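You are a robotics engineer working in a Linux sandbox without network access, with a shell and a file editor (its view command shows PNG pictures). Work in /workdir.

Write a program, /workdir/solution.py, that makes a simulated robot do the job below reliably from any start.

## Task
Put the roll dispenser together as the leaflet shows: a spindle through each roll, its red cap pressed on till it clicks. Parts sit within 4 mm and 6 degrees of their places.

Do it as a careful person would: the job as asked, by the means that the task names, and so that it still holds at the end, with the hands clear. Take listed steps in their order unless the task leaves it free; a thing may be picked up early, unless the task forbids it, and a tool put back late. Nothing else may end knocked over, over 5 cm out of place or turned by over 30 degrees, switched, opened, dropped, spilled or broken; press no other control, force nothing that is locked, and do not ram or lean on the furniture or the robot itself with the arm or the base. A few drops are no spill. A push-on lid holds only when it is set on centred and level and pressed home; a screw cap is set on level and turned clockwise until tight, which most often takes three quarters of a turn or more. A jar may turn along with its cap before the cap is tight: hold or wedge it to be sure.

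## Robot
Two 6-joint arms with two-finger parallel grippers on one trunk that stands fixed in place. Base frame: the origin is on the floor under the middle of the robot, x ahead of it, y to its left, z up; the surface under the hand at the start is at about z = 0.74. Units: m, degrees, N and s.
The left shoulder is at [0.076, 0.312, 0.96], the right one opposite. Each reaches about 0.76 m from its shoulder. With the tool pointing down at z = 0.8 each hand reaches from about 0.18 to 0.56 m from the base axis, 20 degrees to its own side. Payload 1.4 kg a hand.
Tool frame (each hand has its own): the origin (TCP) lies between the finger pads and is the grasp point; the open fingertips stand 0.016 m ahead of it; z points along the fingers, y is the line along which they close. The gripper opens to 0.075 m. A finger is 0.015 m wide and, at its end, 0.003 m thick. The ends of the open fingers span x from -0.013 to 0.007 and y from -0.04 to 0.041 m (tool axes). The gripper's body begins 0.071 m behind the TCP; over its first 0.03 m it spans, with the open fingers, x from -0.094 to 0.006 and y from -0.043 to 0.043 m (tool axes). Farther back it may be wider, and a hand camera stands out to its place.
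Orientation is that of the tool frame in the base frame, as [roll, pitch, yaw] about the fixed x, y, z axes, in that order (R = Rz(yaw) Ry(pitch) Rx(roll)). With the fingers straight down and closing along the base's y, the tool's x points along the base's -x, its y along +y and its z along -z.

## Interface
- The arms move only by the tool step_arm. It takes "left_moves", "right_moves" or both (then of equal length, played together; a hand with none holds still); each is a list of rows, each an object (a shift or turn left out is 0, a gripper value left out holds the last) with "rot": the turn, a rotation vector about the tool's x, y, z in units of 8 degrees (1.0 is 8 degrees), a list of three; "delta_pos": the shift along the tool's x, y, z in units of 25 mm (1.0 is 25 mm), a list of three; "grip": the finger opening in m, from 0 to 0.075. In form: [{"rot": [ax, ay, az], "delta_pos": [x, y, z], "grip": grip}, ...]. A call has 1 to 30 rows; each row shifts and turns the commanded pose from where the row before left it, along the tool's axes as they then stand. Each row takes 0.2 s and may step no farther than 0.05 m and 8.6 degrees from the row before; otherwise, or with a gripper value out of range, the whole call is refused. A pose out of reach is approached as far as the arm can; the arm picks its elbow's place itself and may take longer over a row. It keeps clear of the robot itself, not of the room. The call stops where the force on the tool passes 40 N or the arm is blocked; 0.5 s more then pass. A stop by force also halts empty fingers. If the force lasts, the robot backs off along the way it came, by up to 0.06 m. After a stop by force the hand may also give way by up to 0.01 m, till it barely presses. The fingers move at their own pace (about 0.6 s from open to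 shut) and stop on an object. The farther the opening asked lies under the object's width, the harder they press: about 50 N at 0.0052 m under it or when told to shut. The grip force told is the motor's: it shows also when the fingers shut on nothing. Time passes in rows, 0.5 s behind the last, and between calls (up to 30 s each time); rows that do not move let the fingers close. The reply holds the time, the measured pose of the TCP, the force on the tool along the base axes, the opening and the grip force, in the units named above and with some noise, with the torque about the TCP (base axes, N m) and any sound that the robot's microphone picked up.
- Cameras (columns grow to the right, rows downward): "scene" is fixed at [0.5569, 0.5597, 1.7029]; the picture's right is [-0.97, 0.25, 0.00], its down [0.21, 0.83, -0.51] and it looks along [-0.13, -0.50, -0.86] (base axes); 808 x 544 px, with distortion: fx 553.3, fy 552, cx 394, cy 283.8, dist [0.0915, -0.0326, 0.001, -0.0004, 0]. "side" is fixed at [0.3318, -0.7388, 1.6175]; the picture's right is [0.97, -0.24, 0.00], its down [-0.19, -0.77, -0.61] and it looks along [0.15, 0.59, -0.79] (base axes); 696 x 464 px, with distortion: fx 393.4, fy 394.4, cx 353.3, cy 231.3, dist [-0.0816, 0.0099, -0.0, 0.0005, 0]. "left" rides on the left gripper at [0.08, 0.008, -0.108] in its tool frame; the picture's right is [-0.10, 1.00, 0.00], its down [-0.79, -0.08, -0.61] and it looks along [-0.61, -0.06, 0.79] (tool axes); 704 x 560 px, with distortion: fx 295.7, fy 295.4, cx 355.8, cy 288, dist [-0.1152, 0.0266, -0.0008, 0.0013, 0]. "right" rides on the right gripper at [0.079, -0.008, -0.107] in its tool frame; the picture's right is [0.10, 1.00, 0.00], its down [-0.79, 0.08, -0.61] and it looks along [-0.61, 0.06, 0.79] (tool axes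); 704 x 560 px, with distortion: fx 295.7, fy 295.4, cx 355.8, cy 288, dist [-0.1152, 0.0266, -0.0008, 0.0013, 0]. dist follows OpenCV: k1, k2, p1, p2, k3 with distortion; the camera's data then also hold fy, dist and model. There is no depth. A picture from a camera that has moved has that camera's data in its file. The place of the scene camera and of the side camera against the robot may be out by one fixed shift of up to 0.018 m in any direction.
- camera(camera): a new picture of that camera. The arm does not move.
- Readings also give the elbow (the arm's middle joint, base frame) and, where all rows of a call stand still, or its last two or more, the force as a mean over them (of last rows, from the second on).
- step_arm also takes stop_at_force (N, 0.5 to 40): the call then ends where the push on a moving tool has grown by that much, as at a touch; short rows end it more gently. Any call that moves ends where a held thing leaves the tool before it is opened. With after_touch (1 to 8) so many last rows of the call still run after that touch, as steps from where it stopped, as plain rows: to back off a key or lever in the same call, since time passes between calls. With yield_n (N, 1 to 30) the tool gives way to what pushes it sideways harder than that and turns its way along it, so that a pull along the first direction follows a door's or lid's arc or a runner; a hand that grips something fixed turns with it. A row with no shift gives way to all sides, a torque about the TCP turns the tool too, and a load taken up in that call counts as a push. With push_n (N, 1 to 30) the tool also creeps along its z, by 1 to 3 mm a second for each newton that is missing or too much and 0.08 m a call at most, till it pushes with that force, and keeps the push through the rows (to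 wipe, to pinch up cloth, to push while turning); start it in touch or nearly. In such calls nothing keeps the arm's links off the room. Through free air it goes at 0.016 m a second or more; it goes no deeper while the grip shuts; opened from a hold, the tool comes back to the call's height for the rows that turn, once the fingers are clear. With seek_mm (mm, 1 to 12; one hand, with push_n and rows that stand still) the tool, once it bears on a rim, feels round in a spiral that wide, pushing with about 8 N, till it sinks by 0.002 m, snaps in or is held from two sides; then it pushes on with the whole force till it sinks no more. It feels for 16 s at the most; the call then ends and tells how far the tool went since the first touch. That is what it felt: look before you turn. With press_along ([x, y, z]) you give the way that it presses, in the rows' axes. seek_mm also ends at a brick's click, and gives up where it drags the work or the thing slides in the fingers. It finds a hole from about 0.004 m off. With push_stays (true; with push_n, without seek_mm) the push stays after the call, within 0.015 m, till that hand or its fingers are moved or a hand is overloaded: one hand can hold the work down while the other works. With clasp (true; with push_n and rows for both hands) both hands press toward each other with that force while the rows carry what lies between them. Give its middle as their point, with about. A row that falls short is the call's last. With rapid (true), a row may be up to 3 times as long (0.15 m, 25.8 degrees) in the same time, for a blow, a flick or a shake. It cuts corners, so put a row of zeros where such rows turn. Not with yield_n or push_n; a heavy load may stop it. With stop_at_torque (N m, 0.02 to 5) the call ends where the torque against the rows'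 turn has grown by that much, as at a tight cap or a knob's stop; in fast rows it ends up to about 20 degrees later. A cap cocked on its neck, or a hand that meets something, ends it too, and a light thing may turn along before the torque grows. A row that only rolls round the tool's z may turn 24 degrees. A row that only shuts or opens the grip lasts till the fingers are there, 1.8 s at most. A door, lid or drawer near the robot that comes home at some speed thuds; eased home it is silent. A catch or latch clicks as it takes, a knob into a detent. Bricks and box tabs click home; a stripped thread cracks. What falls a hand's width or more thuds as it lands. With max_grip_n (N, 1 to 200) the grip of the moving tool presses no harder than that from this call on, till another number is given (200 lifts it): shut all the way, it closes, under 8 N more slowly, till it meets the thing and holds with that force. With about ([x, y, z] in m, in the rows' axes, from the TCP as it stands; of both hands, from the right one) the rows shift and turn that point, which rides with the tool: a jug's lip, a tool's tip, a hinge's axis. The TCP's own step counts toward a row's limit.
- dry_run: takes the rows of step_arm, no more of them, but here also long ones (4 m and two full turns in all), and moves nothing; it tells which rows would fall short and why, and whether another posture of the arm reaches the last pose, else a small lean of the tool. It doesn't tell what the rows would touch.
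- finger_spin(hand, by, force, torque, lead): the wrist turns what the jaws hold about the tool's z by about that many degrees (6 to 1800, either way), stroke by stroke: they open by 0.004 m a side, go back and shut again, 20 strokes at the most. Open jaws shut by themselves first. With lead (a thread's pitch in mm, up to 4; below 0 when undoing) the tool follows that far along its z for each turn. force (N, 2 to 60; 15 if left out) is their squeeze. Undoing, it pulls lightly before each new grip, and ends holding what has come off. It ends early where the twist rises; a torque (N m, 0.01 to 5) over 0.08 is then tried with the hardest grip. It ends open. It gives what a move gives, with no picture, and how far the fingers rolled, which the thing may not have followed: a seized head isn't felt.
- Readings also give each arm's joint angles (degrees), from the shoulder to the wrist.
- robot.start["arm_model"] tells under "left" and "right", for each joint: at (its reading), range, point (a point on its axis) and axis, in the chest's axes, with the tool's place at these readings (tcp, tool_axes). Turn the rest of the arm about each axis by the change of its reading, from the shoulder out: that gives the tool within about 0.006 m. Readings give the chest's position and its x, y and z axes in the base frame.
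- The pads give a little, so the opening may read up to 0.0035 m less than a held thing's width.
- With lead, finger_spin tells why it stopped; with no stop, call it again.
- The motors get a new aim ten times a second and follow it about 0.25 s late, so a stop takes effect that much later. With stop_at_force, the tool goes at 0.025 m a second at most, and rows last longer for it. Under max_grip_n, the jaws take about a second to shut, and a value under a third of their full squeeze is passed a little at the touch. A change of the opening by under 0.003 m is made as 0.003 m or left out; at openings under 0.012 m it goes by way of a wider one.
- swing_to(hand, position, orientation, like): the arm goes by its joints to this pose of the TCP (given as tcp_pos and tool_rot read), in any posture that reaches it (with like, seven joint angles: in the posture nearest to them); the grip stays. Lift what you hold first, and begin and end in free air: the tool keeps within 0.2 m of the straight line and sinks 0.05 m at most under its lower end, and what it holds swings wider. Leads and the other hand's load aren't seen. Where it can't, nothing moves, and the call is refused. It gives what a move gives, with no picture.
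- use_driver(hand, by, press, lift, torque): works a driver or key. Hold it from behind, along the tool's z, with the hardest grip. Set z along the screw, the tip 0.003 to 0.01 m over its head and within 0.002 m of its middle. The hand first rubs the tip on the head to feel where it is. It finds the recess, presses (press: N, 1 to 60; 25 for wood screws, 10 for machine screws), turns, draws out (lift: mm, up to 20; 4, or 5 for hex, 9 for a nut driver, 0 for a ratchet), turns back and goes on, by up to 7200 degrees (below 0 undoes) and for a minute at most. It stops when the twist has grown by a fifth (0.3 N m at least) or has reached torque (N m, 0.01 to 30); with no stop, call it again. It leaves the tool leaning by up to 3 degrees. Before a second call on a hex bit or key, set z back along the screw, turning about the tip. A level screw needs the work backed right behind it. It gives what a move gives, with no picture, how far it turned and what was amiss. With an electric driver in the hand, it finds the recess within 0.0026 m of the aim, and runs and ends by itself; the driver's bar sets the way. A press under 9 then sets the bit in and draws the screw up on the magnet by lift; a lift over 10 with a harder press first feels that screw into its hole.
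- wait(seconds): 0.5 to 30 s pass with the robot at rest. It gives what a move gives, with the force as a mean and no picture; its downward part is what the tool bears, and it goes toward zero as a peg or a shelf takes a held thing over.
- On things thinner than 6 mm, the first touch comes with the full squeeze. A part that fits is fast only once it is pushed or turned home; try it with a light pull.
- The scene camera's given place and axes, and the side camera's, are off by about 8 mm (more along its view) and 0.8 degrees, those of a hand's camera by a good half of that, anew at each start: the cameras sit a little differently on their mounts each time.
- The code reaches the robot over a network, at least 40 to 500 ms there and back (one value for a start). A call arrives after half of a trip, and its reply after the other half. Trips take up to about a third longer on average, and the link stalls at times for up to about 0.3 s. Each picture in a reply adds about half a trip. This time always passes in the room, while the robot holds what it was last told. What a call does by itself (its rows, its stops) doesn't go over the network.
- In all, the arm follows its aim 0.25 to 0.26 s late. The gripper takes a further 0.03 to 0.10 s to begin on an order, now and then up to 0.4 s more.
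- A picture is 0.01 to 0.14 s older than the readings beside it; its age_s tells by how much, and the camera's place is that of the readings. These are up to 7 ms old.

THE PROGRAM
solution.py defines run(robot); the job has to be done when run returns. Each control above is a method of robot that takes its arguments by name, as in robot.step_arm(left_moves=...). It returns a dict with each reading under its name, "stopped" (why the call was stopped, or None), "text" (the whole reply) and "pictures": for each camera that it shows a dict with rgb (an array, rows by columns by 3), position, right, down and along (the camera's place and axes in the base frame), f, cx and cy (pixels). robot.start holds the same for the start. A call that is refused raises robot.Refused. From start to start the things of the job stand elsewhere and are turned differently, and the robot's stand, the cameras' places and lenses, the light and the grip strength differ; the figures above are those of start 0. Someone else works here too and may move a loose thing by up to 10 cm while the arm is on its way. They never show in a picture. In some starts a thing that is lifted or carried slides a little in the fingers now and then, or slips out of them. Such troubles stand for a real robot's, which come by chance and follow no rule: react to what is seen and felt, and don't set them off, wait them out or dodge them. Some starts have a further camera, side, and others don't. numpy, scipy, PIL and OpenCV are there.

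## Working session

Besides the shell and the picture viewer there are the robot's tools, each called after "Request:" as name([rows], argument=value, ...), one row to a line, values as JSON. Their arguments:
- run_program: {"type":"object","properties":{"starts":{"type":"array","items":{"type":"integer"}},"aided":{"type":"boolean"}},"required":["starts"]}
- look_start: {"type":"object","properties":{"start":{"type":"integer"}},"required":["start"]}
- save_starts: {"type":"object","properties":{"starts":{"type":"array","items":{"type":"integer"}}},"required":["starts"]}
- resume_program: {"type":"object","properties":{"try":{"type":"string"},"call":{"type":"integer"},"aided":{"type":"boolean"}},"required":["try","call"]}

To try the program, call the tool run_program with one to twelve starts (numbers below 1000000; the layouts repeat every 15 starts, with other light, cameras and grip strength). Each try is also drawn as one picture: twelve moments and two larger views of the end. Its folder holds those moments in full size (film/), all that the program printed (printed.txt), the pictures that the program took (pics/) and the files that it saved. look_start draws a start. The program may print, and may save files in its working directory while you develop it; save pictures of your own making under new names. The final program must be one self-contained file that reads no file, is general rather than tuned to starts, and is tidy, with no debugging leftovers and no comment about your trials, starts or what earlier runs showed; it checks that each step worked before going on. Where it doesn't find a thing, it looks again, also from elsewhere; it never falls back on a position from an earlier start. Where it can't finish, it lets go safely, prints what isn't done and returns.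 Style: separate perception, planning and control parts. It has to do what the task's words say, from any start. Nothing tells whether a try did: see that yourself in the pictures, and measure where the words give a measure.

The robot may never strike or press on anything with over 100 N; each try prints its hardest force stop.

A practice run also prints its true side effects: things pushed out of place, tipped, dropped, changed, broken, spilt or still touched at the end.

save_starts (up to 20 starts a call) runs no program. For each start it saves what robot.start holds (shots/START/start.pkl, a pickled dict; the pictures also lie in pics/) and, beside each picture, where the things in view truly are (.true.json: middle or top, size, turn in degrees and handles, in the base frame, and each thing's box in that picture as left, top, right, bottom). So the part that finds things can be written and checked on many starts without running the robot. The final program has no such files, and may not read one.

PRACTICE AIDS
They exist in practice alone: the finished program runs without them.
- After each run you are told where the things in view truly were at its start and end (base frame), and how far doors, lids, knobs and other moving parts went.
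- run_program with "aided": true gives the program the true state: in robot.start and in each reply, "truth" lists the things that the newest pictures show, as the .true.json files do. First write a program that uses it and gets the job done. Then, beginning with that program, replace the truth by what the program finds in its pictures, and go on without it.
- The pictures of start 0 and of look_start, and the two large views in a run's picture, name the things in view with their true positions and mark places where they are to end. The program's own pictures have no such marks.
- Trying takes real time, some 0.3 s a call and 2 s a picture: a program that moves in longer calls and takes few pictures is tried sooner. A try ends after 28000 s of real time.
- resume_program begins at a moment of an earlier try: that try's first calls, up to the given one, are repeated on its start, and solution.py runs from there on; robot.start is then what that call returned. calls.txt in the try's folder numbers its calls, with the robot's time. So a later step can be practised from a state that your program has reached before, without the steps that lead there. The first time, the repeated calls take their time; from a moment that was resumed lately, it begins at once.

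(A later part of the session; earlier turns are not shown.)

View /workdir/runs/047_start224/film.png

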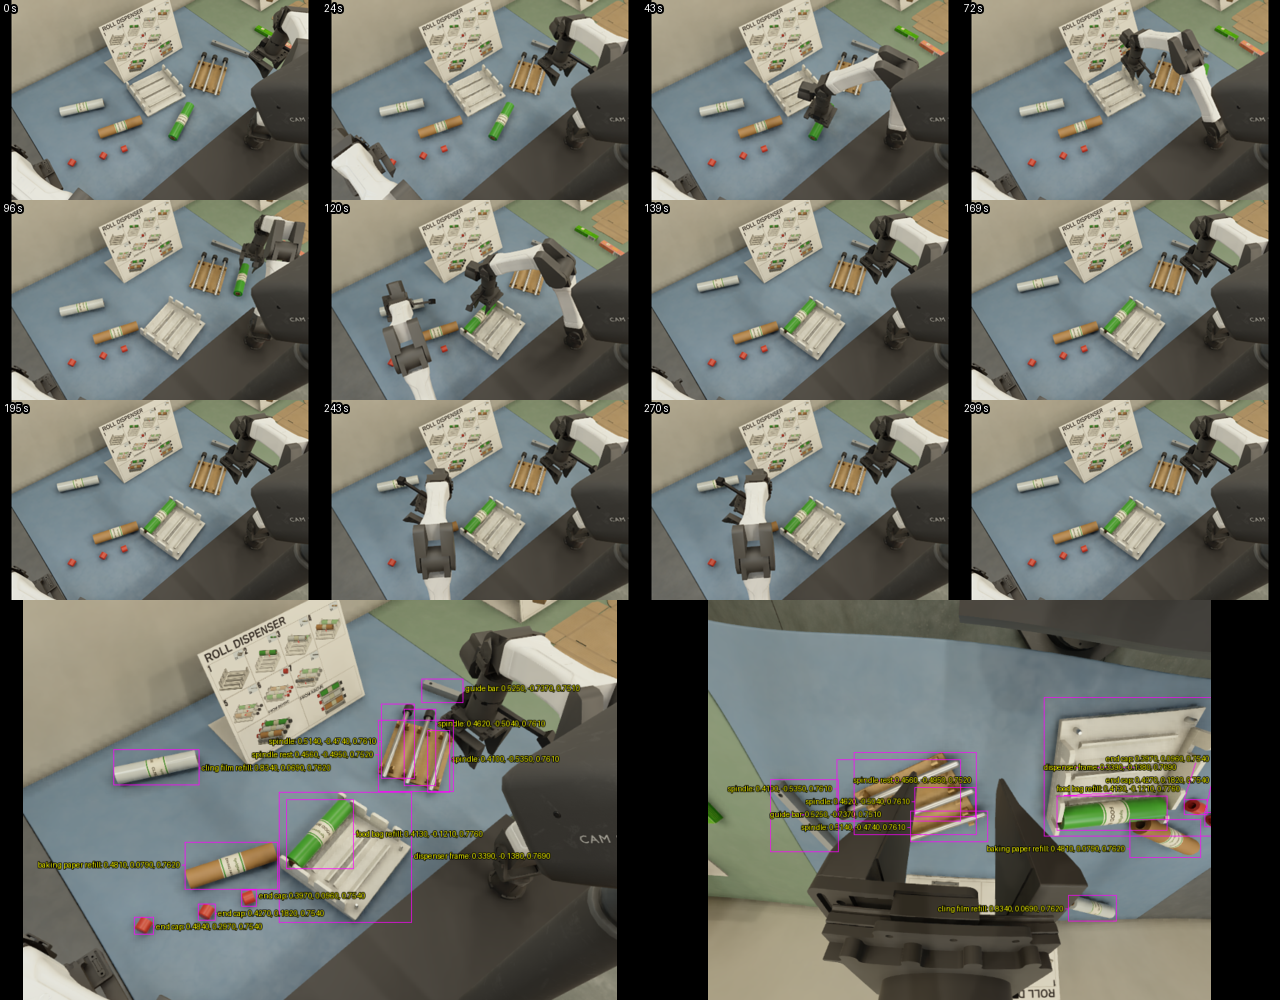

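```bash
cd /workdir; sed -n '159,180p;273,296p' runs/047_start230/trace.txt | cut -c1-190; grep -h "close_in>grip" runs/04[0-7]*/trace.txt | grep -o " w4[0-9]\.[0-9]" | cut -c1-4 | sort | uniq -c; sed -n 160,250p src/c_shape.py
```

```text
TROUBLE Trouble('the right hand did not get hold of the green roll') ['attempt', 'method', 'adjust', 'take', 'close_in']
  151 t270 attempt>empty_hand>exert L n1 at[271 420 970] F[1 1 0] w74.6 lead[0 0 0 0 0 0] push0   
  152 t271 attempt>empty_hand>exert R n1 at[ 419 -160  846] F[ 1  0 -1] w53.8 lead[0 0 0 0 0 0] push0   
  153 t274 park>retire>travel R n13 at[ 269 -420  970] F[ 1 -2  1] w53.8 lead[0 0 0 0 0 1] push0   
154 LOOK scene by take_stock 0.8s frame:8,-1,0/-1 rest:6,-3,0/0 brown:8,-2,-1/-1 bar:4,-5,0/0 s2:5,-4,0/0 s3:6,-3,0/0 c1:11,-1,0/-1
155 LOOK side by take_stock 0.5s frame:8,-1,0/-1 rest:6,-3,0/0 green:9,-2,0/-1 white:9,-3,0/-1 brown:9,-2,-1/-1 bar:4,-5,0/-1 s1:7,-1,0/0 s2:5,-3,0/0 s3:6,-3,0/0 c1:11,-1,0/-1 c2:12,0,0/0 c3
==== adjust('green roll', 0) after call 155 t274
  156 t279 approach>go>travel R n13 at[ 419 -161  852] F[-3 -2  0] w53.8 lead[ 0  0  0  0  0 -1] push0   
157 LOOK right by confirm 0.8s frame:8,-1,0/-1 green:9,-2,0/-1 white:9,-3,0/-1 brown:9,-2,-1/-1
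  158 t282 close_in>descend>line R n3 at[ 423 -158  815] F[0 0 1] w53.8 lead[0 0 0 0 0 0] push0   
  159 t283 close_in>descend>line R n3 at[ 422 -158  784] F[-2  0  1] w53.8 lead[0 0 0 0 0 0] push0   
  160 t285 take>close_in>grip R n1 at[ 421 -158  783] F[ 2 -2  2] w43.7 lead[ 0  0 -1  0  0  0] push0   
  161 t286 method>adjust>line R n1 at[ 420 -156  783] F[2 0 3] w43.7 lead[ 0  0 -1  0  0  0] push0 on frame [-89.3  76.9  35.3] [90.7 76.6 35.5]  
  162 t287 leave>let_go>grip R n1 at[ 420 -156  784] F[ 0 -1  0] w53.8 lead[0 0 0 0 0 0] push0   
  163 t288 let_go>back_off>line R n5 at[ 419 -155  847] F[ 2  0 -1] w53.8 lead[0 0 0 0 0 0] push0   
164 LOOK right by confirm 0.8s frame:8,-1,0/-1 green:9,-2,0/-1 white:9,-2,0/-1 brown:9,-2,-1/-1
==== fit_spindle() after call 164 t288
  165 t293 approach>go>travel R n15 at[ 352 -664  832] F[-3  4  0] w43.7 lead[ 0  1 -2  1  0  0] push0   
166 LOOK right by confirm 0.4s rest:6,-3,0/0 bar:4,-5,0/0 s2:5,-3,0/0 s3:6,-3,0/-1
  167 t296 close_in>descend>line R n3 at[ 359 -660  798] F[ 0 -1  1] w43.7 lead[0 0 0 0 0 0] push0   
  168 t297 close_in>descend>line R n3 at[ 361 -656  766] F[0 0 0] w43.7 lead[0 0 0 0 0 0] push0   
  169 t298 descend>settle>line R n1 at[ 360 -658  764] F[ 2 -3 -1] w43.7 lead[0 0 0 0 0 0] push0   
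TROUBLE Trouble('the right hand did not get hold of the green roll') ['attempt', 'method', 'adjust', 'take', 'close_in']
  259 t433 attempt>empty_hand>exert L n1 at[279 419 967] F[1 1 1] w74.6 lead[0 0 0 0 0 0] push0   
  260 t434 attempt>empty_hand>exert R n1 at[ 419 -150  845] F[ 0 -1 -1] w52.8 lead[ 0 -1  1  0  0  0] push0   
  261 t438 park>retire>travel R n13 at[ 272 -419  971] F[3 0 0] w52.8 lead[0 0 1 0 0 0] push0   
262 LOOK scene by take_stock 0.7s frame:8,-1,0/-1 rest:6,-3,0/-1 brown:8,-2,0/-1 bar:5,-5,0/0 c1:11,-1,0/-1
263 LOOK side by take_stock 0.6s frame:8,-1,1/-1 rest:6,-3,0/-1 green:9,-3,0/-1 white:9,-2,0/-1 brown:8,-2,0/-1 bar:5,-5,0/0 s1:7,-1,0/0 s2:8,-1,0/179 s3:9,-3,-1/179 c1:11,-1,0/-1 c2:11,-1,0
==== fit_cap() after call 263 t438
  264 t442 approach>go>travel L n11 at[442 189 808] F[-3  0  1] w43.7 lead[ 0  0  0 -1 -1  0] push0   
265 LOOK left by confirm 0.8s frame:8,-1,0/0 white:9,-2,0/0 brown:8,-2,0/-1 bar:5,-5,0/0 s1:7,-1,0/0 s2:7,-1,0/180 c1:11,-1,0/-1 c2:11,-1,0/0 c3:9,-1,-1/0
  266 t445 close_in>descend>line L n3 at[448 162 782] F[-1  0  0] w43.7 lead[ 0  0  0 -1  0  1] push0   
  267 t446 close_in>descend>line L n3 at[451 144 758] F[-2  1  2] w43.7 lead[ 0  0  0 -1  0  1] push0   
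  268 t447 descend>settle>line L n1 at[454 143 758] F[-2  1  2] w43.7 lead[ 0  0  0 -1  0  1] push0   
  269 t449 take>close_in>grip L n1 at[456 143 758] F[-1  1  2] w26.8 lead[0 0 0 0 0 0] push0   
  270 t450 fetch>lift>line L n5 at[456 144 816] F[ 0  0 -1] w26.8 lead[0 0 0 0 0 0] push0   
  271 t453 approach>go>travel R n10 at[ 471 -307  843] F[-4  2  0] w43.9 lead[ 0  0  1 -1  0  0] push0   
272 LOOK right by confirm 0.9s frame:8,-1,0/0 rest:6,-3,0/-1 green:8,-2,0/0 white:8,-1,0/0 brown:8,-1,0/-1 s1:7,-1,0/0 s2:7,-2,0/180 s3:8,-2,-1/179
  273 t456 close_in>descend>line R n3 at[ 462 -294  809] F[-2  0  1] w43.9 lead[ 0  0  1 -1  0  0] push0   
  274 t457 close_in>descend>line R n3 at[ 459 -284  782] F[0 0 1] w43.9 lead[ 0  0  0 -1  0  0] push0   
  275 t458 descend>settle>line R n1 at[ 460 -282  780] F[-2  1  1] w43.9 lead[ 0  0  1 -1  0  0] push0   
  276 t460 hold_knob>close_in>grip R n1 at[ 461 -282  780] F[ 3 -4  3] w26.8 lead[ 0  0  1 -1  0  0] push0   
  277 t461 press_cap>go>travel L n5 at[366  -6 811] F[ 1 -2 -1] w26.8 lead[ 0  0  0 -1  0  0] push0 on frame [-152.9   73.8   66.2] [57.3 -0.4 -0.1]  
  278 t463 fit_cap>press_cap>line L n4 at[367  -3 779] F[-1  0  1] w26.8 lead[0 0 0 0 0 0] push0 on frame [-155.3   75.7   34.8] [57.3  0.1 -0.5]  
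279 LOOK left by press_cap 0.7s frame:8,-1,1/-1 s1:7,-1,0/0 s2:7,-1,-1/180 c2:10,-2,-1/-1 c3:9,-1,-1/0
  280 t465 fit_cap>press_cap>line L n2 at[371 -10 780] F[-1  1  0] w26.8 lead[ 0  0 -1  0  0  0] push0 on frame [-146.3   77.3   36.2] [57.3 -0.2  0.5]  
    263  w43
     78  w44
      2  w47

UPRIGHT = turn(EY * -np.pi / 2)
CRADLES = (0.076, 0.016, -0.044)
AXIS_HEIGHT, WALL, PLATE_TOP, PEG_ROW = 0.0355, 0.113, 0.013, -0.089
REST_SLOTS = [pose((0.011, y, 0.021)) for y in (-0.06, 0.0, 0.06)]
SPINDLE_HALF, KNOB_FACE, CAP_HALF = 0.133, 0.111, 0.012
BAR_HOLES, PEG_LENGTH = lattice((-0.09, 0.09), [0], [0]), 0.018


def on_axis(cradle, x=0.0, up=0.0):
    """A pose on a cradle's axis, in the frame's own axes."""
    return pose((x, CRADLES[cradle], AXIS_HEIGHT + up))


def frame_shape():
    """Origin under the plate's middle, x toward the knobs, y away from the pegs."""
    shape = Shape(4.0).hull(lattice((-113, 113), (-104, 104), (0, 13)), GREY)
    ends = [-74] + [y / MM + d for y in CRADLES[::-1] for d in (-7.5, 7.5)] + [104]
    for side in (1, -1):
        xs = (side * 105, side * 113)
        shape.hull(lattice(xs, (-74, 104), (13, 28.4)), GREY)
        for a, b in zip(ends[::2], ends[1::2]):
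            shape.prism(xs, [(a, 28.4), (b, 28.4), (b, 54), (b - 4, 58), (a + 4, 58), (a, 54)], GREY)
        peg = pose((side * 0.09, PEG_ROW, 0), UPRIGHT)
        shape.turned([(13, 4, GREY), (28, 4, GREY), (31, 2.3, GREY), (31, 0, GREY)], peg)
        for y in CRADLES:
            rail = [(y / MM + side * d, z) for d, z in [(9.5, 13), (20, 24.1), (24.1, 24.1), (13, 13)]]
            shape.prism((-80, 80), rail, GREY)
    shape.patch((-107, 0, 107), range(-60, 101, 32), [12], PALE)
    return shape.patch(range(-99, 100, 33), [-95], [12], PALE).done()


def roll_shape(colour):
    """A card core, and a pale label with two green stripes round the middle."""
    wrapper = GREY if colour == PALE else colour
    label = [(-25.3, 22, GREY), (-23, 22, GREEN), (-20, 22, GREY), (20, 22, GREEN), (23, 22, GREY), (25.3, 22, wrapper)]
    profile = [(-70, 12, BROWN), (-100, 12, BROWN), (-100, 22, wrapper), *(label[1:-1] if colour == PALE else label),
               (100, 22, wrapper), (100, 12, BROWN), (70, 12, BROWN)]
    return Shape().turned(profile).patch((-92, -65, -38, 38, 65, 92), (-14, 14), [0], colour).done()


def with_spindle(shape, T):
    """x points from the tip to the knob."""
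    shaft = [(-133, 0), (-133, 3.1), (-128.4, 6), (111, 6)]
    knob = [(111, 6), (111, 12.6), (112, 13.6), (132, 13.6), (133, 12.6), (133, 0)]
    return shape.turned([(x, r, STEEL) for x, r in shaft], T).turned([(x, r, DARK) for x, r in knob], T)


def spindle_shape():
    shape = with_spindle(Shape(), np.eye(4))
    return shape.patch(range(-125, 101, 25), [0], [0], GREY).patch((117, 127), (-7, 7), [0], DARK).done()


def cap_shape():
    """x points out of the bore."""
    profile = [(-12, 0), (-12, 12), (-10.2, 13.8), (12, 13.8), (12, 0)]
    return Shape().turned([(x, r, RED) for x, r in profile]).patch((-8, 8), (-9, 0, 9), [0], RED).done()


def bar_shape():
    shape = Shape(4.0).hull(lattice((-110, 110), (-10, 10), (-11, 11)), GREY)
    for middle, side in itertools.product(BAR_HOLES, (1, -1)):
        hole = pose(middle, turn(EY * side * np.pi / 2))
        shape.turned([(11, 6, GREY), (11, 4.9, GREY), (6, 4.9, GREY)], hole).corners.pop()
    return shape.patch(range(-105, 106, 30), (-5, 5), [0], GREY).done()


@functools.lru_cache(maxsize=None)
def rest_shape(loaded=False):
    """Origin under the board's middle; the spindles lie along x, in three pairs of V blocks."""
    shape = Shape(4.0).hull(lattice((-100, 100), (-80, 80), (0, 5)), BROWN)
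    for x, y, side in itertools.product((-80, 80), (-60, 0, 60), (1, -1)):
        section = [(2, 5), (2, 15), (12, 24), (16, 22), (16, 5)]
        shape.bulk([(x + dx, y + side * dy, z) for dx in (-6, 6) for dy, z in section])
    shape.patch(range(-90, 91, 45), (-75, -30, 30, 75), [5], BROWN)
    if loaded:
        for slot in REST_SLOTS:
            with_spindle(shape, slot)
        shape.patch((128, 138), (-60, 0, 60), [21], DARK).patch(range(-110, 111, 55), (-60, 0, 60), [21], GREY)
    return shape.done()


def leaflet_shape():
    """Origin under the middle of the sheet's lower edge, y to the back."""
    shape = Shape(8.0).prism((-210, 210), [(0, 0), (1, 0), (151, 265), (150, 265)], PALE)
    shape.bulk([(x, y, z) for x in (-205, 205) for y, z in [(10, 0), (193, 0), (128, 212)]])
    shape.patch(range(-200, 201, 50), [4], [7], PALE).patch((-203, 203), [45], [80], PALE)
    return shape.patch(range(-200, 201, 50), [-12], [0], BLUE).patch((-222, 222), [0], [0], BLUE).done()


@functools.lru_cache(maxsize=None)
```

Request:
run_program(starts=[234,235,236,237,238,239,240,241,242,243,244,245], aided=true)

```text
start 234: the program ran to its end; ended at 493 s after 334 calls; force stops 0; side effects: none; picture: runs/048_start234/film.png
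truly, at the start (base frame, m): dispenser frame middle [0.503, 0.091, 0.769], turned -80.0 degrees; baking paper refill middle [0.57, 0.525, 0.762], turned -92.0 degrees; cling film refill middle [0.647, 0.355, 0.762], turned -95.0 degrees; food bag refill middle [0.327, 0.338, 0.762], turned 147.0 degrees; spindle middle [0.514, -0.192, 0.761], turned -2.0 degrees; spindle middle [0.574, -0.194, 0.761], turned -2.0 degrees; spindle middle [0.634, -0.196, 0.761], turned -2.0 degrees; guide bar middle [0.474, -0.378, 0.751], turned 168.0 degrees; end cap middle [0.469, 0.365, 0.754], turned 0.0 degrees; end cap middle [0.51, 0.578, 0.754], turned -19.0 degrees; end cap middle [0.508, 0.444, 0.754], turned 32.0 degrees; foil sample middle [0.298, -0.699, 0.751], turned -2.0 degrees; paper sample middle [0.473, -0.704, 0.751], turned 3.0 degrees; spindle rest middle [0.574, -0.183, 0.752], turned -92.0 degrees
truly, at the end (base frame, m): dispenser frame middle [0.391, 0.122, 0.769], turned -100.0 degrees; baking paper refill middle [0.348, 0.129, 0.776], turned 80.0 degrees; cling film refill middle [0.407, 0.118, 0.776], turned 80.0 degrees; food bag refill middle [0.467, 0.108, 0.776], turned -100.0 degrees; spindle middle [0.466, 0.105, 0.776], turned -10.0 degrees; spindle middle [0.407, 0.115, 0.776], turned -10.0 degrees; spindle middle [0.348, 0.125, 0.776], turned -10.0 degrees; guide bar middle [0.303, 0.137, 0.765], turned -100.0 degrees; end cap middle [0.429, 0.244, 0.776], turned -10.0 degrees; end cap middle [0.488, 0.234, 0.776], turned 170.0 degrees; end cap middle [0.37, 0.254, 0.776], turned -10.0 degrees; foil sample middle [0.298, -0.699, 0.751], turned -2.0 degrees; paper sample middle [0.473, -0.704, 0.751], turned 3.0 degrees; spindle rest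 middle [0.574, -0.183, 0.752], turned -92.0 degrees
The dispenser is put together.

start 235: the program ran to its end; ended at 669 s after 417 calls; force stops 0; side effects: none; picture: runs/048_start235/film.png
truly, at the start (base frame, m): dispenser frame middle [0.453, 0.291, 0.769], turned -1.0 degrees; baking paper refill middle [0.514, 0.548, 0.762], turned -84.0 degrees; cling film refill middle [0.685, 0.565, 0.762], turned 178.0 degrees; food bag refill middle [0.371, 0.569, 0.762], turned 38.0 degrees; spindle middle [0.331, 0.006, 0.761], turned -15.0 degrees; spindle middle [0.389, -0.01, 0.761], turned -15.0 degrees; spindle middle [0.447, -0.025, 0.761], turned -15.0 degrees; guide bar middle [0.616, -0.249, 0.751], turned -17.0 degrees; end cap middle [0.331, 0.69, 0.754], turned 30.0 degrees; end cap middle [0.521, 0.765, 0.754], turned -18.0 degrees; end cap middle [0.597, 0.634, 0.754], turned -19.0 degrees; spindle rest middle [0.391, 0.001, 0.752], turned -105.0 degrees
truly, at the end (base frame, m): dispenser frame middle [0.357, 0.342, 0.769], turned -91.0 degrees; baking paper refill middle [0.313, 0.342, 0.776], turned 89.0 degrees; cling film refill middle [0.373, 0.343, 0.776], turned -91.0 degrees; food bag refill middle [0.433, 0.341, 0.776], turned -91.0 degrees; spindle middle [0.313, 0.338, 0.776], turned -1.0 degrees; spindle middle [0.372, 0.336, 0.776], turned -1.0 degrees; spindle middle [0.433, 0.336, 0.776], turned 179.0 degrees; guide bar middle [0.268, 0.343, 0.765], turned -91.0 degrees; end cap middle [0.435, 0.467, 0.776], turned -1.0 degrees; end cap middle [0.314, 0.469, 0.776], turned -1.0 degrees; end cap middle [0.374, 0.467, 0.776], turned -1.0 degrees; foil sample middle [0.298, -0.499, 0.751], turned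 -2.0 degrees; paper sample middle [0.473, -0.504, 0.751], turned 3.0 degrees; sample box inner wall middle [0.388, -0.619, 0.741], turned to -0.0 degrees (shut 90.0, open 0.0); sample box wall top middle [0.388, -0.65, 0.741], turned to -0.0 degrees (shut 90.0, open 0.0); sample box right front ear middle [0.251, -0.682, 0.741], turned to -0.0 degrees (shut 90.0, open 0.0)
truly, parts that move: sample box inner wall turns from 90 (shut) to 0 (open) degrees: -0 at the start, -0 to -0 on the way, -0 at the end; sample box right front ear turns from 90 (shut) to 0 (open) degrees: -0 at the start, -0 to -0 on the way, -0 at the end; sample box wall top turns from 90 (shut) to 0 (open) degrees: -0 at the start, -0 to -0 on the way, -0 at the end; sample box front wall turns from 90 (shut) to 0 (open) degrees: -0 at the start, -0 to -0 on the way, -0 at the end; sample box left front ear turns from 90 (shut) to 0 (open) degrees: -0 at the start, -0 to -0 on the way, -0 at the end
The dispenser is put together.

start 236: the program ran to its end; ended at 631 s after 366 calls; force stops 0; side effects: none; picture: runs/048_start236/film.png
truly, at the start (base frame, m): dispenser frame middle [0.528, -0.159, 0.769], turned -87.0 degrees; baking paper refill middle [0.482, 0.08, 0.762], turned -84.0 degrees; cling film refill middle [0.633, 0.162, 0.762], turned 90.0 degrees; food bag refill middle [0.335, -0.189, 0.762], turned 77.0 degrees; spindle middle [0.506, -0.433, 0.761], turned 3.0 degrees; spindle middle [0.566, -0.43, 0.761], turned 3.0 degrees; spindle middle [0.626, -0.427, 0.761], turned 3.0 degrees; guide bar middle [0.6, -0.674, 0.751], turned 161.0 degrees; end cap middle [0.375, 0.197, 0.754], turned -29.0 degrees; end cap middle [0.39, 0.294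, 0.754], turned 37.0 degrees; end cap middle [0.384, 0.1, 0.754], turned 1.0 degrees; spindle rest middle [0.565, -0.419, 0.752], turned -87.0 degrees
truly, at the end (base frame, m): dispenser frame middle [0.325, -0.198, 0.769], turned -101.0 degrees; baking paper refill middle [0.283, -0.191, 0.776], turned -101.0 degrees; cling film refill middle [0.342, -0.202, 0.776], turned 79.0 degrees; food bag refill middle [0.4, -0.215, 0.776], turned -101.0 degrees; spindle middle [0.4, -0.217, 0.776], turned -11.0 degrees; spindle middle [0.34, -0.206, 0.776], turned -11.0 degrees; spindle middle [0.282, -0.194, 0.776], turned -11.0 degrees; guide bar middle [0.239, -0.18, 0.765], turned -101.0 degrees; end cap middle [0.425, -0.089, 0.776], turned -11.0 degrees; end cap middle [0.366, -0.077, 0.776], turned -11.0 degrees; end cap middle [0.308, -0.065, 0.776], turned -11.0 degrees; red label screen middle [0.457, 0.625, 0.746], turned -85.0 degrees; spindle rest middle [0.566, -0.419, 0.752], turned -87.0 degrees; yellow label screen middle [0.542, 0.647, 0.746], turned -93.0 degrees
The dispenser is put together.

start 237: the program ran to its end; ended at 536 s after 360 calls; force stops 0; side effects: none; picture: runs/048_start237/film.png
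truly, at the start (base frame, m): dispenser frame middle [0.576, 0.028, 0.769], turned -95.0 degrees; baking paper refill middle [0.384, 0.378, 0.762], turned 0.0 degrees; cling film refill middle [0.682, 0.309, 0.762], turned 104.0 degrees; food bag refill middle [0.378, 0.253, 0.762], turned -143.0 degrees; spindle middle [0.447, -0.279, 0.761], turned 17.0 degrees; spindle middle [0.504, -0.261, 0.761], turned 17.0 degrees; spindle middle [0.562, -0.243, 0.761], turned 17.0 degrees; guide bar middle [0.5, -0.525, 0.751], turned 24.0 degrees; end cap middle [0.404, 0.445, 0.754], turned -14.0 degrees; end cap middle [0.564, 0.512, 0.754], turned 15.0 degrees; end cap middle [0.528, 0.459, 0.754], turned 32.0 degrees; spindle rest middle [0.501, -0.251, 0.752], turned -73.0 degrees; foil sample middle [0.348, -0.749, 0.751], turned -2.0 degrees
truly, at the end (base frame, m): dispenser frame middle [0.477, 0.087, 0.769], turned -77.0 degrees; baking paper refill middle [0.434, 0.076, 0.776], turned -77.0 degrees; cling film refill middle [0.493, 0.091, 0.776], turned -77.0 degrees; food bag refill middle [0.55, 0.105, 0.776], turned 103.0 degrees; spindle middle [0.552, 0.101, 0.776], turned -167.0 degrees; spindle middle [0.435, 0.073, 0.776], turned 13.0 degrees; spindle middle [0.494, 0.087, 0.776], turned 13.0 degrees; guide bar middle [0.39, 0.068, 0.765], turned 103.0 degrees; end cap middle [0.464, 0.215, 0.776], turned 13.0 degrees; end cap middle [0.522, 0.228, 0.776], turned 13.0 degrees; end cap middle [0.405, 0.201, 0.776], turned 13.0 degrees; spindle rest middle [0.502, -0.25, 0.752], turned -72.0 degrees; foil sample middle [0.348, -0.749, 0.751], turned -2.0 degrees
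truly, parts that move: sample box inner wall turns from 90 (shut) to 0 (open) degrees: -0 at the start, -0 to -0 on the way, -0 at the end; sample box wall top turns from 90 (shut) to 0 (open) degrees: -0 at the start, -0 to -0 on the way, -0 at the end
The dispenser is put together.

start 238: the program ran to its end; ended at 588 s after 356 calls; force stops 0; side effects: none; picture: runs/048_start238/film.png
truly, at the start (base frame, m): dispenser frame middle [0.57, 0.047, 0.769], turned -91.0 degrees; baking paper refill middle [0.576, 0.29, 0.762], turned -94.0 degrees; cling film refill middle [0.656, 0.28, 0.762], turned -84.0 degrees; food bag refill middle [0.39, 0.283, 0.762], turned -6.0 degrees; spindle middle [0.392, -0.279, 0.761], turned 26.0 degrees; spindle middle [0.446, -0.254, 0.761], turned 26.0 degrees; spindle middle [0.501, -0.228, 0.761], turned 26.0 degrees; guide bar middle [0.67, -0.483, 0.751], turned -2.0 degrees; end cap middle [0.478, 0.421, 0.754], turned 9.0 degrees; end cap middle [0.514, 0.507, 0.754], turned -2.0 degrees; end cap middle [0.44, 0.347, 0.754], turned -19.0 degrees; spindle rest middle [0.441, -0.244, 0.752], turned -64.0 degrees
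truly, at the end (base frame, m): dispenser frame middle [0.411, 0.098, 0.769], turned -78.0 degrees; baking paper refill middle [0.369, 0.09, 0.776], turned 102.0 degrees; cling film refill middle [0.427, 0.102, 0.776], turned 101.0 degrees; food bag refill middle [0.486, 0.115, 0.776], turned -78.0 degrees; spindle middle [0.486, 0.11, 0.776], turned -168.0 degrees; spindle middle [0.369, 0.086, 0.776], turned 12.0 degrees; spindle middle [0.428, 0.098, 0.776], turned 12.0 degrees; guide bar middle [0.324, 0.081, 0.765], turned 102.0 degrees; end cap middle [0.459, 0.238, 0.776], turned 12.0 degrees; end cap middle [0.401, 0.226, 0.776], turned 12.0 degrees; end cap middle [0.342, 0.214, 0.776], turned 12.0 degrees; spindle rest middle [0.441, -0.244, 0.752], turned -64.0 degrees; foil sample middle [0.348, -0.749, 0.751], turned -2.0 degrees
truly, parts that move: sample box inner wall turns from 90 (shut) to 0 (open) degrees: -0 at the start, -0 to -0 on the way, -0 at the end
The dispenser is put together.

start 239: the program ran to its end; ended at 596 s after 413 calls; force stops 0; side effects: none; picture: runs/048_start239/film.png
truly, at the start (base frame, m): dispenser frame middle [0.553, -0.21, 0.769], turned -97.0 degrees; baking paper refill middle [0.493, 0.047, 0.762], turned -107.0 degrees; cling film refill middle [0.694, 0.127, 0.762], turned -113.0 degrees; food bag refill middle [0.34, -0.191, 0.762], turned -67.0 degrees; spindle middle [0.41, -0.535, 0.761], turned 30.0 degrees; spindle middle [0.462, -0.504, 0.761], turned 30.0 degrees; spindle middle [0.514, -0.474, 0.761], turned 30.0 degrees; guide bar middle [0.525, -0.737, 0.751], turned 20.0 degrees; end cap middle [0.427, 0.182, 0.754], turned 27.0 degrees; end cap middle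 [0.484, 0.297, 0.754], turned 29.0 degrees; end cap middle [0.397, 0.096, 0.754], turned -15.0 degrees; red label screen middle [0.457, 0.575, 0.746], turned -85.0 degrees; spindle rest middle [0.456, -0.495, 0.752], turned -60.0 degrees; yellow label screen middle [0.542, 0.597, 0.746], turned -93.0 degrees
truly, at the end (base frame, m): dispenser frame middle [0.329, -0.18, 0.769], turned -102.0 degrees; baking paper refill middle [0.285, -0.173, 0.776], turned -102.0 degrees; cling film refill middle [0.345, -0.182, 0.776], turned 78.0 degrees; food bag refill middle [0.403, -0.194, 0.776], turned 78.0 degrees; spindle middle [0.344, -0.187, 0.776], turned -12.0 degrees; spindle middle [0.285, -0.176, 0.776], turned -12.0 degrees; spindle middle [0.402, -0.2, 0.776], turned -12.0 degrees; guide bar middle [0.241, -0.163, 0.765], turned 78.0 degrees; end cap middle [0.312, -0.047, 0.776], turned -12.0 degrees; end cap middle [0.371, -0.059, 0.776], turned -12.0 degrees; end cap middle [0.429, -0.071, 0.776], turned -12.0 degrees; spindle rest middle [0.455, -0.495, 0.752], turned -60.0 degrees; red label screen middle [0.457, 0.575, 0.746], turned -85.0 degrees; yellow label screen middle [0.542, 0.597, 0.746], turned -93.0 degrees
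truly, parts that move: sample box inner wall turns from 90 (shut) to 0 (open) degrees: -0 at the start, -0 to -0 on the way, -0 at the end; sample box wall top turns from 90 (shut) to 0 (open) degrees: -0 at the start, -0 to -0 on the way, -0 at the end
The dispenser is put together.

start 240: the program ran to its end; ended at 560 s after 396 calls; force stops 0; side effects: none; picture: runs/048_start240/film.png
truly, at the start (base frame, m): dispenser frame middle [0.329, 0.037, 0.769], turned -177.0 degrees; baking paper refill middle [0.369, 0.314, 0.762], turned -93.0 degrees; cling film refill middle [0.723, 0.286, 0.762], turned 14.0 degrees; food bag refill middle [0.569, -0.042, 0.762], turned 27.0 degrees; spindle middle [0.414, -0.312, 0.761], turned 3.0 degrees; spindle middle [0.474, -0.309, 0.761], turned 3.0 degrees; spindle middle [0.534, -0.306, 0.761], turned 3.0 degrees; guide bar middle [0.509, -0.533, 0.751], turned 171.0 degrees; end cap middle [0.521, 0.275, 0.754], turned 19.0 degrees; end cap middle [0.437, 0.347, 0.754], turned -22.0 degrees; end cap middle [0.567, 0.385, 0.754], turned -16.0 degrees; spindle rest middle [0.473, -0.298, 0.752], turned -87.0 degrees; red label screen middle [0.457, 0.775, 0.746], turned -85.0 degrees
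truly, at the end (base frame, m): dispenser frame middle [0.402, 0.034, 0.769], turned -83.0 degrees; baking paper refill middle [0.358, 0.03, 0.776], turned 97.0 degrees; cling film refill middle [0.419, 0.038, 0.776], turned -83.0 degrees; food bag refill middle [0.478, 0.043, 0.776], turned 97.0 degrees; spindle middle [0.477, 0.039, 0.776], turned -173.0 degrees; spindle middle [0.418, 0.032, 0.776], turned 7.0 degrees; spindle middle [0.358, 0.025, 0.776], turned 7.0 degrees; guide bar middle [0.314, 0.024, 0.765], turned -83.0 degrees; end cap middle [0.403, 0.162, 0.776], turned 7.0 degrees; end cap middle [0.462, 0.169, 0.776], turned 7.0 degrees; end cap middle [0.343, 0.155, 0.776], turned 7.0 degrees; spindle rest middle [0.473, -0.298, 0.752], turned -88.0 degrees; foil sample middle [0.298, -0.799, 0.751], turned -2.0 degrees
truly, parts that move: sample box inner wall turns from 90 (shut) to 0 (open) degrees: -0 at the start, -0 to -0 on the way, -0 at the end; sample box wall top turns from 90 (shut) to 0 (open) degrees: -0 at the start, -0 to -0 on the way, -0 at the end
The dispenser is put together.

start 241: the program ran to its end; ended at 631 s after 402 calls; force stops 0; side effects: none; picture: runs/048_start241/film.png
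truly, at the start (base frame, m): dispenser frame middle [0.512, 0.25, 0.769], turned -85.0 degrees; baking paper refill middle [0.25, 0.682, 0.762], turned -90.0 degrees; cling film refill middle [0.271, 0.342, 0.762], turned 72.0 degrees; food bag refill middle [0.561, 0.514, 0.762], turned -73.0 degrees; spindle middle [0.299, -0.072, 0.761], turned 32.0 degrees; spindle middle [0.35, -0.04, 0.761], turned 32.0 degrees; spindle middle [0.401, -0.008, 0.761], turned 32.0 degrees; guide bar middle [0.511, -0.253, 0.751], turned -14.0 degrees; end cap middle [0.378, 0.642, 0.754], turned 11.0 degrees; end cap middle [0.5, 0.701, 0.754], turned -4.0 degrees; end cap middle [0.444, 0.674, 0.754], turned -19.0 degrees; spindle rest middle [0.344, -0.031, 0.752], turned -58.0 degrees
truly, at the end (base frame, m): dispenser frame middle [0.474, 0.302, 0.769], turned -107.0 degrees; baking paper refill middle [0.432, 0.316, 0.776], turned 73.0 degrees; cling film refill middle [0.488, 0.296, 0.776], turned -108.0 degrees; food bag refill middle [0.547, 0.282, 0.776], turned 73.0 degrees; spindle middle [0.546, 0.276, 0.776], turned 163.0 degrees; spindle middle [0.488, 0.294, 0.776], turned 163.0 degrees; spindle middle [0.431, 0.311, 0.776], turned -17.0 degrees; guide bar middle [0.389, 0.328, 0.765], turned 73.0 degrees; end cap middle [0.47, 0.436, 0.776], turned -17.0 degrees; end cap middle [0.527, 0.419, 0.776], turned -17.0 degrees; end cap middle [0.584, 0.401, 0.776], turned 163.0 degrees; foil sample middle [0.248, -0.549, 0.751], turned -2.0 degrees; paper sample middle [0.423, -0.554, 0.751], turned 3.0 degrees; sample box inner wall middle [0.338, -0.669, 0.741], turned to -0.0 degrees (shut 90.0, open 0.0); sample box wall top middle [0.338, -0.7, 0.741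], turned to -0.0 degrees (shut 90.0, open 0.0); sample box front wall middle [0.338, -0.731, 0.741], turned to -0.0 degrees (shut 90.0, open 0.0)
truly, parts that move: sample box inner wall turns from 90 (shut) to 0 (open) degrees: -0 at the start, -0 to -0 on the way, -0 at the end; sample box front wall turns from 90 (shut) to 0 (open) degrees: -0 at the start, -0 to -0 on the way, -0 at the end; sample box right front ear turns from 90 (shut) to 0 (open) degrees: -0 at the start, -0 to -0 on the way, -0 at the end; sample box wall top turns from 90 (shut) to 0 (open) degrees: -0 at the start, -0 to -0 on the way, -0 at the end
The dispenser is put together.

start 242: the program ran to its end; ended at 547 s after 356 calls; force stops 0; side effects: none; picture: runs/048_start242/film.png
truly, at the start (base frame, m): dispenser frame middle [0.553, -0.029, 0.769], turned -92.0 degrees; baking paper refill middle [0.525, 0.208, 0.762], turned -81.0 degrees; cling film refill middle [0.623, 0.236, 0.762], turned -83.0 degrees; food bag refill middle [0.371, 0.251, 0.762], turned -165.0 degrees; spindle middle [0.435, -0.303, 0.761], turned -9.0 degrees; spindle middle [0.494, -0.312, 0.761], turned -9.0 degrees; spindle middle [0.554, -0.322, 0.761], turned -9.0 degrees; guide bar middle [0.625, -0.56, 0.751], turned -145.0 degrees; end cap middle [0.426, 0.34, 0.754], turned -4.0 degrees; end cap middle [0.352, 0.467, 0.754], turned 13.0 degrees; end cap middle [0.479, 0.381, 0.754], turned -37.0 degrees; spindle rest middle [0.496, -0.301, 0.752], turned -99.0 degrees; foil sample middle [0.298, -0.799, 0.751], turned -2.0 degrees; red label screen middle [0.457, 0.775, 0.746], turned -85.0 degrees
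truly, at the end (base frame, m): dispenser frame middle [0.356, 0.042, 0.769], turned -83.0 degrees; baking paper refill middle [0.311, 0.036, 0.776], turned 97.0 degrees; cling film refill middle [0.372, 0.045, 0.776], turned 97.0 degrees; food bag refill middle [0.432, 0.051, 0.776], turned 97.0 degrees; spindle middle [0.312, 0.033, 0.776], turned 7.0 degrees; spindle middle [0.372, 0.04, 0.776], turned 7.0 degrees; spindle middle [0.431, 0.046, 0.776], turned 7.0 degrees; guide bar middle [0.266, 0.032, 0.765], turned -83.0 degrees; end cap middle [0.297, 0.163, 0.776], turned 7.0 degrees; end cap middle [0.357, 0.17, 0.776], turned 7.0 degrees; end cap middle [0.416, 0.176, 0.776], turned -175.0 degrees; spindle rest middle [0.495, -0.301, 0.752], turned -100.0 degrees; foil sample middle [0.298, -0.799, 0.751], turned -2.0 degrees
truly, parts that move: sample box inner wall turns from 90 (shut) to 0 (open) degrees: -0 at the start, -0 to -0 on the way, -0 at the end; sample box left front ear turns from 90 (shut) to 0 (open) degrees: -0 at the start, -0 to -0 on the way, -0 at the end
The dispenser is put together.

start 243: the program ran to its end; ended at 615 s after 396 calls; force stops 0; side effects: none; picture: runs/048_start243/film.png
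truly, at the start (base frame, m): dispenser frame middle [0.506, 0.087, 0.769], turned -82.0 degrees; baking paper refill middle [0.491, 0.339, 0.762], turned -90.0 degrees; cling film refill middle [0.724, 0.385, 0.762], turned 4.0 degrees; food bag refill middle [0.351, 0.334, 0.762], turned 161.0 degrees; spindle middle [0.437, -0.209, 0.761], turned 2.0 degrees; spindle middle [0.497, -0.207, 0.761], turned 2.0 degrees; spindle middle [0.557, -0.205, 0.761], turned 2.0 degrees; guide bar middle [0.723, -0.259, 0.751], turned -79.0 degrees; end cap middle [0.44, 0.494, 0.754], turned -30.0 degrees; end cap middle [0.472, 0.552, 0.754], turned 35.0 degrees; end cap middle [0.603, 0.529, 0.754], turned -7.0 degrees; spindle rest middle [0.496, -0.196, 0.752], turned -88.0 degrees; foil sample middle [0.298, -0.699, 0.751], turned -2.0 degrees; paper sample middle [0.473, -0.704, 0.751], turned 3.0 degrees
truly, at the end (base frame, m): dispenser frame middle [0.359, 0.125, 0.769], turned -82.0 degrees; baking paper refill middle [0.315, 0.12, 0.776], turned 98.0 degrees; cling film refill middle [0.375, 0.127, 0.776], turned -82.0 degrees; food bag refill middle [0.434, 0.135, 0.776], turned 98.0 degrees; spindle middle [0.435, 0.131, 0.776], turned 8.0 degrees; spindle middle [0.376, 0.123, 0.776], turned 8.0 degrees; spindle middle [0.317, 0.115, 0.776], turned 8.0 degrees; guide bar middle [0.271, 0.113, 0.765], turned 98.0 degrees; end cap middle [0.417, 0.261, 0.776], turned 8.0 degrees; end cap middle [0.358, 0.253, 0.776], turned 8.0 degrees; end cap middle [0.299, 0.244, 0.776], turned -173.0 degrees; foil sample middle [0.298, -0.699, 0.751], turned -2.0 degrees; spindle rest middle [0.498, -0.196, 0.752], turned -87.0 degrees; paper sample middle [0.473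, -0.704, 0.751], turned 3.0 degrees
The dispenser is put together.

start 244: the program ran to its end; ended at 574 s after 370 calls; force stops 0; side effects: none; picture: runs/048_start244/film.png
truly, at the start (base frame, m): dispenser frame middle [0.493, -0.258, 0.769], turned -93.0 degrees; baking paper refill middle [0.507, -0.023, 0.762], turned -89.0 degrees; cling film refill middle [0.711, 0.067, 0.762], turned -25.0 degrees; food bag refill middle [0.256, -0.202, 0.762], turned -96.0 degrees; spindle middle [0.441, -0.524, 0.761], turned -4.0 degrees; spindle middle [0.501, -0.528, 0.761], turned -4.0 degrees; spindle middle [0.561, -0.532, 0.761], turned -4.0 degrees; guide bar middle [0.291, -0.575, 0.751], turned -58.0 degrees; end cap middle [0.324, 0.133, 0.754], turned 26.0 degrees; end cap middle [0.359, 0.228, 0.754], turned 25.0 degrees; end cap middle [0.458, 0.16, 0.754], turned 2.0 degrees; spindle rest middle [0.501, -0.517, 0.752], turned -94.0 degrees
truly, at the end (base frame, m): dispenser frame middle [0.351, -0.234, 0.769], turned -114.0 degrees; baking paper refill middle [0.312, -0.216, 0.776], turned -114.0 degrees; cling film refill middle [0.365, -0.241, 0.776], turned -114.0 degrees; food bag refill middle [0.421, -0.265, 0.776], turned -114.0 degrees; spindle middle [0.418, -0.269, 0.776], turned -24.0 degrees; spindle middle [0.364, -0.245, 0.776], turned -24.0 degrees; spindle middle [0.309, -0.22, 0.776], turned -24.0 degrees; guide bar middle [0.271, -0.198, 0.765], turned 66.0 degrees; end cap middle [0.472, -0.15, 0.776], turned 155.0 degrees; end cap middle [0.362, -0.1, 0.776], turned -24.0 degrees; end cap middle [0.417, -0.125, 0.776], turned -24.0 degrees; red label screen middle [0.407, 0.525, 0.746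], turned -85.0 degrees; yellow label screen middle [0.492, 0.547, 0.746], turned -93.0 degrees; spindle rest middle [0.502, -0.517, 0.752], turned -94.0 degrees
The dispenser is put together.

start 245: the program ran to its end; ended at 616 s after 410 calls; force stops 0; side effects: none; picture: runs/048_start245/film.png
truly, at the start (base frame, m): dispenser frame middle [0.359, -0.227, 0.769], turned 93.0 degrees; baking paper refill middle [0.553, -0.114, 0.762], turned -92.0 degrees; cling film refill middle [0.62, -0.061, 0.762], turned -91.0 degrees; food bag refill middle [0.466, 0.202, 0.762], turned -178.0 degrees; spindle middle [0.351, -0.517, 0.761], turned -24.0 degrees; spindle middle [0.406, -0.541, 0.761], turned -24.0 degrees; spindle middle [0.461, -0.566, 0.761], turned -24.0 degrees; guide bar middle [0.542, -0.806, 0.751], turned 177.0 degrees; end cap middle [0.345, 0.057, 0.754], turned -23.0 degrees; end cap middle [0.445, 0.137, 0.754], turned 17.0 degrees; end cap middle [0.571, 0.088, 0.754], turned -6.0 degrees; red label screen middle [0.457, 0.475, 0.746], turned -85.0 degrees; spindle rest middle [0.41, -0.531, 0.752], turned -114.0 degrees; yellow label screen middle [0.542, 0.497, 0.746], turned -93.0 degrees
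truly, at the end (base frame, m): dispenser frame middle [0.342, -0.176, 0.769], turned -71.0 degrees; baking paper refill middle [0.299, -0.189, 0.776], turned 109.0 degrees; cling film refill middle [0.357, -0.171, 0.776], turned 109.0 degrees; food bag refill middle [0.414, -0.149, 0.776], turned 109.0 degrees; spindle middle [0.302, -0.194, 0.776], turned 19.0 degrees; spindle middle [0.358, -0.174, 0.776], turned -161.0 degrees; spindle middle [0.415, -0.155, 0.776], turned -162.0 degrees; guide bar middle [0.257, -0.204, 0.765], turned 109.0 degrees; end cap middle [0.374, -0.031, 0.776], turned 18.0 degrees; end cap middle [0.316, -0.05, 0.776], turned 19.0 degrees; end cap middle [0.26, -0.07, 0.776], turned 19.0 degrees; spindle rest middle [0.41, -0.531, 0.752], turned -114.0 degrees
truly, parts that move: sample box inner wall turns from 90 (shut) to 0 (open) degrees: -0 at the start, -0 to -0 on the way, -0 at the end
Setback Trouble('the cap does not click on') call 315
The dispenser is put together.
```

```bash
cd /workdir && ls && ls src && python3 chk.py 048 | cut -c1-60; wc -l src/*.py
```

```text
a.txt
a0.pkl
a0.txt
a1.pkl
a1.txt
a2.txt
b.txt
b2.txt
build.py
c1.txt
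c2.txt
chk.py
crop.py
dev.py
e1.py
e2.py
e3.py
e4.py
e5.py
e6.py
e7.py
e8.py
e9.py
ed.py
ends
ends_012_start32.pkl
ends_012_start33.pkl
f0.txt
f0_old.txt
f1.txt
f1_old.txt
fake.py
fall.sh
fallen
finger.pkl
fit4b.pkl
fj1.txt
lg.py
m0.txt
m1.txt
mont.py
mount2.pkl
o0.txt
o1.txt
old
pics
pk.py
pr.py
pr2.py
pv.py
pw.pkl
recA.txt
recB.txt
res_012_start32.pkl
res_012_start33.pkl
rl.py
runs
s0.txt
s1.txt
scr.sh
shots
solution.py
sp.pkl
src
start0
stops.py
t1.py
t10.py
t100.py
t101.py
t102.py
t103.py
t104.py
t105.py
t106.py
t107.py
t108.py
t109.py
t11.py
t110.py
t111.py
t112.py
t113.py
t114.py
t115.py
t116.py
t117.py
t118.py
t119.py
t12.py
t120.py
t121.py
t122.py
t123.py
t124.py
t13.py
t14.py
t15.py
t16.py
t17.py
t18.py
t19.py
t2.py
t20.py
t21.py
t22.py
t23.py
t24.py
t25.py
t26.py
t27.py
t28.py
t29.py
t3.py
t30.py
t31.py
t32.py
t33.py
t34.py
t35.py
t36.py
t37.py
t38.py
t39.py
t4.py
t40.py
t41.py
t42.py
t43.py
t44.py
t45.py
t46.py
t47.py
t48.py
t49.py
t5.py
t50.py
t51.py
t52.py
t53.py
t54.py
t55.py
t56.py
t57.py
t58.py
t59.py
t6.py
t60.py
t61.py
t62.py
t63.py
t64.py
t65.py
t66.py
t67.py
t68.py
t69.py
t7.py
t70.py
t71.py
t72.py
t73.py
t74.py
t75.py
t76.py
t77.py
t78.py
t8.py
t80.py
t81.py
t82.py
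t83.py
t84.py
t85.py
t86.py
t87.py
t87b.py
t88.py
t89.py
t9.py
t90.py
t91.py
t92.py
t93.py
t94.py
t95.py
t96.py
t97.py
t98.py
t99.py
top.py
tops.pkl
tr.py
v
zoom.py
a_geom.py
b_kin.py
c_shape.py
d_belief.py
e_view.py
f_eyes.py
g_plan.py
h_work.py
i_arms.py
j_hands.py
k_job.py
l_run.py
x_dev.py
y_drop.py
y_pull.py
z_exp134.py
z_exp155.py
z_hook.py
048_start234 n 10 worst 1.6 | baki 0.3,0.4 | clin 1.3,0.4 | 
048_start235 n 10 worst 2.0 | baki 0.6,0.0 | clin -1.2,-0.0 
048_start236 n 10 worst 2.2 | baki 1.4,1.4 | clin 0.6,1.5 | 
048_start237 n 10 worst 1.4 | baki 0.9,-0.4 | clin -0.2,0.5 
048_start238 n 10 worst 1.5 | baki -0.8,1.3 | clin -0.6,0.5 
048_start239 n 10 worst 2.2 | baki 2.2,-0.5 | clin -1.3,0.1 
048_start240 n 10 worst 2.4 | baki -1.1,-0.2 | clin -2.0,1.3
048_start241 n 10 worst 2.5 | baki -1.0,-0.3 | clin 1.6,-0.9
048_start242 n 10 worst 1.6 | baki 0.8,-1.4 | clin -1.1,0.2 
048_start243 n 10 worst 1.3 | baki -1.1,-0.3 | clin 0.2,0.1 
048_start244 n 10 worst 1.3 | baki -0.6,1.1 | clin 0.7,-0.4 
048_start245 n 10 worst 2.8 | baki -1.4,-0.9 | clin 0.0,-0.2
   136 src/a_geom.py
    81 src/b_kin.py
   288 src/c_shape.py
   235 src/d_belief.py
   241 src/e_view.py
   538 src/f_eyes.py
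   283 src/g_plan.py
   359 src/h_work.py
   216 src/i_arms.py
   328 src/j_hands.py
   507 src/k_job.py
     2 src/l_run.py
   105 src/x_dev.py
    11 src/y_drop.py
    15 src/y_pull.py
    19 src/z_exp134.py
    18 src/z_exp155.py
     8 src/z_hook.py
  3390 total
```

```bash
cd /workdir && ls runs | tail -15; grep -n "315\|click" runs/048_start245/trace.txt | head -30
```

```text
047_start231
047_start232
047_start233
048_start234
048_start235
048_start236
048_start237
048_start238
048_start239
048_start240
048_start241
048_start242
048_start243
048_start244
048_start245
193:  185 t315 approach>go>travel R n16 at[ 396 -686  832] F[-2  4  0] w43.7 lead[ 0  1 -1  0  1  0] push0   
254:  244 t395 settle_load>settle>line L n1 at[315 -28 780] F[-1  2  1] w26.7 lead[0 0 0 0 0 0] push0 on frame [-147.8   16.8   34.6] [57.3  0.1  0.2]  
255:  245 t396 settle_load>settle>line L n1 at[315 -29 780] F[ 0 -1 -1] w26.7 lead[0 0 0 1 0 0] push0 on frame [-147.2   16.2   35.3] [57.3  0.   0.3]  
340:  315 t488 let_go>back_off>line R n5 at[ 357 -345  841] F[ 0  0 -2] w42.0 lead[0 0 0 0 0 0] push0   
341:TROUBLE Trouble('the cap does not click on') ['attempt', 'method', 'fit_cap']
379:  349 t536 push_on>press>exert R n2 at[ 345 -315  781] F[  3 -13   4] w26.9 lead[ 0  0  0 -1  0  0] push12   
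```

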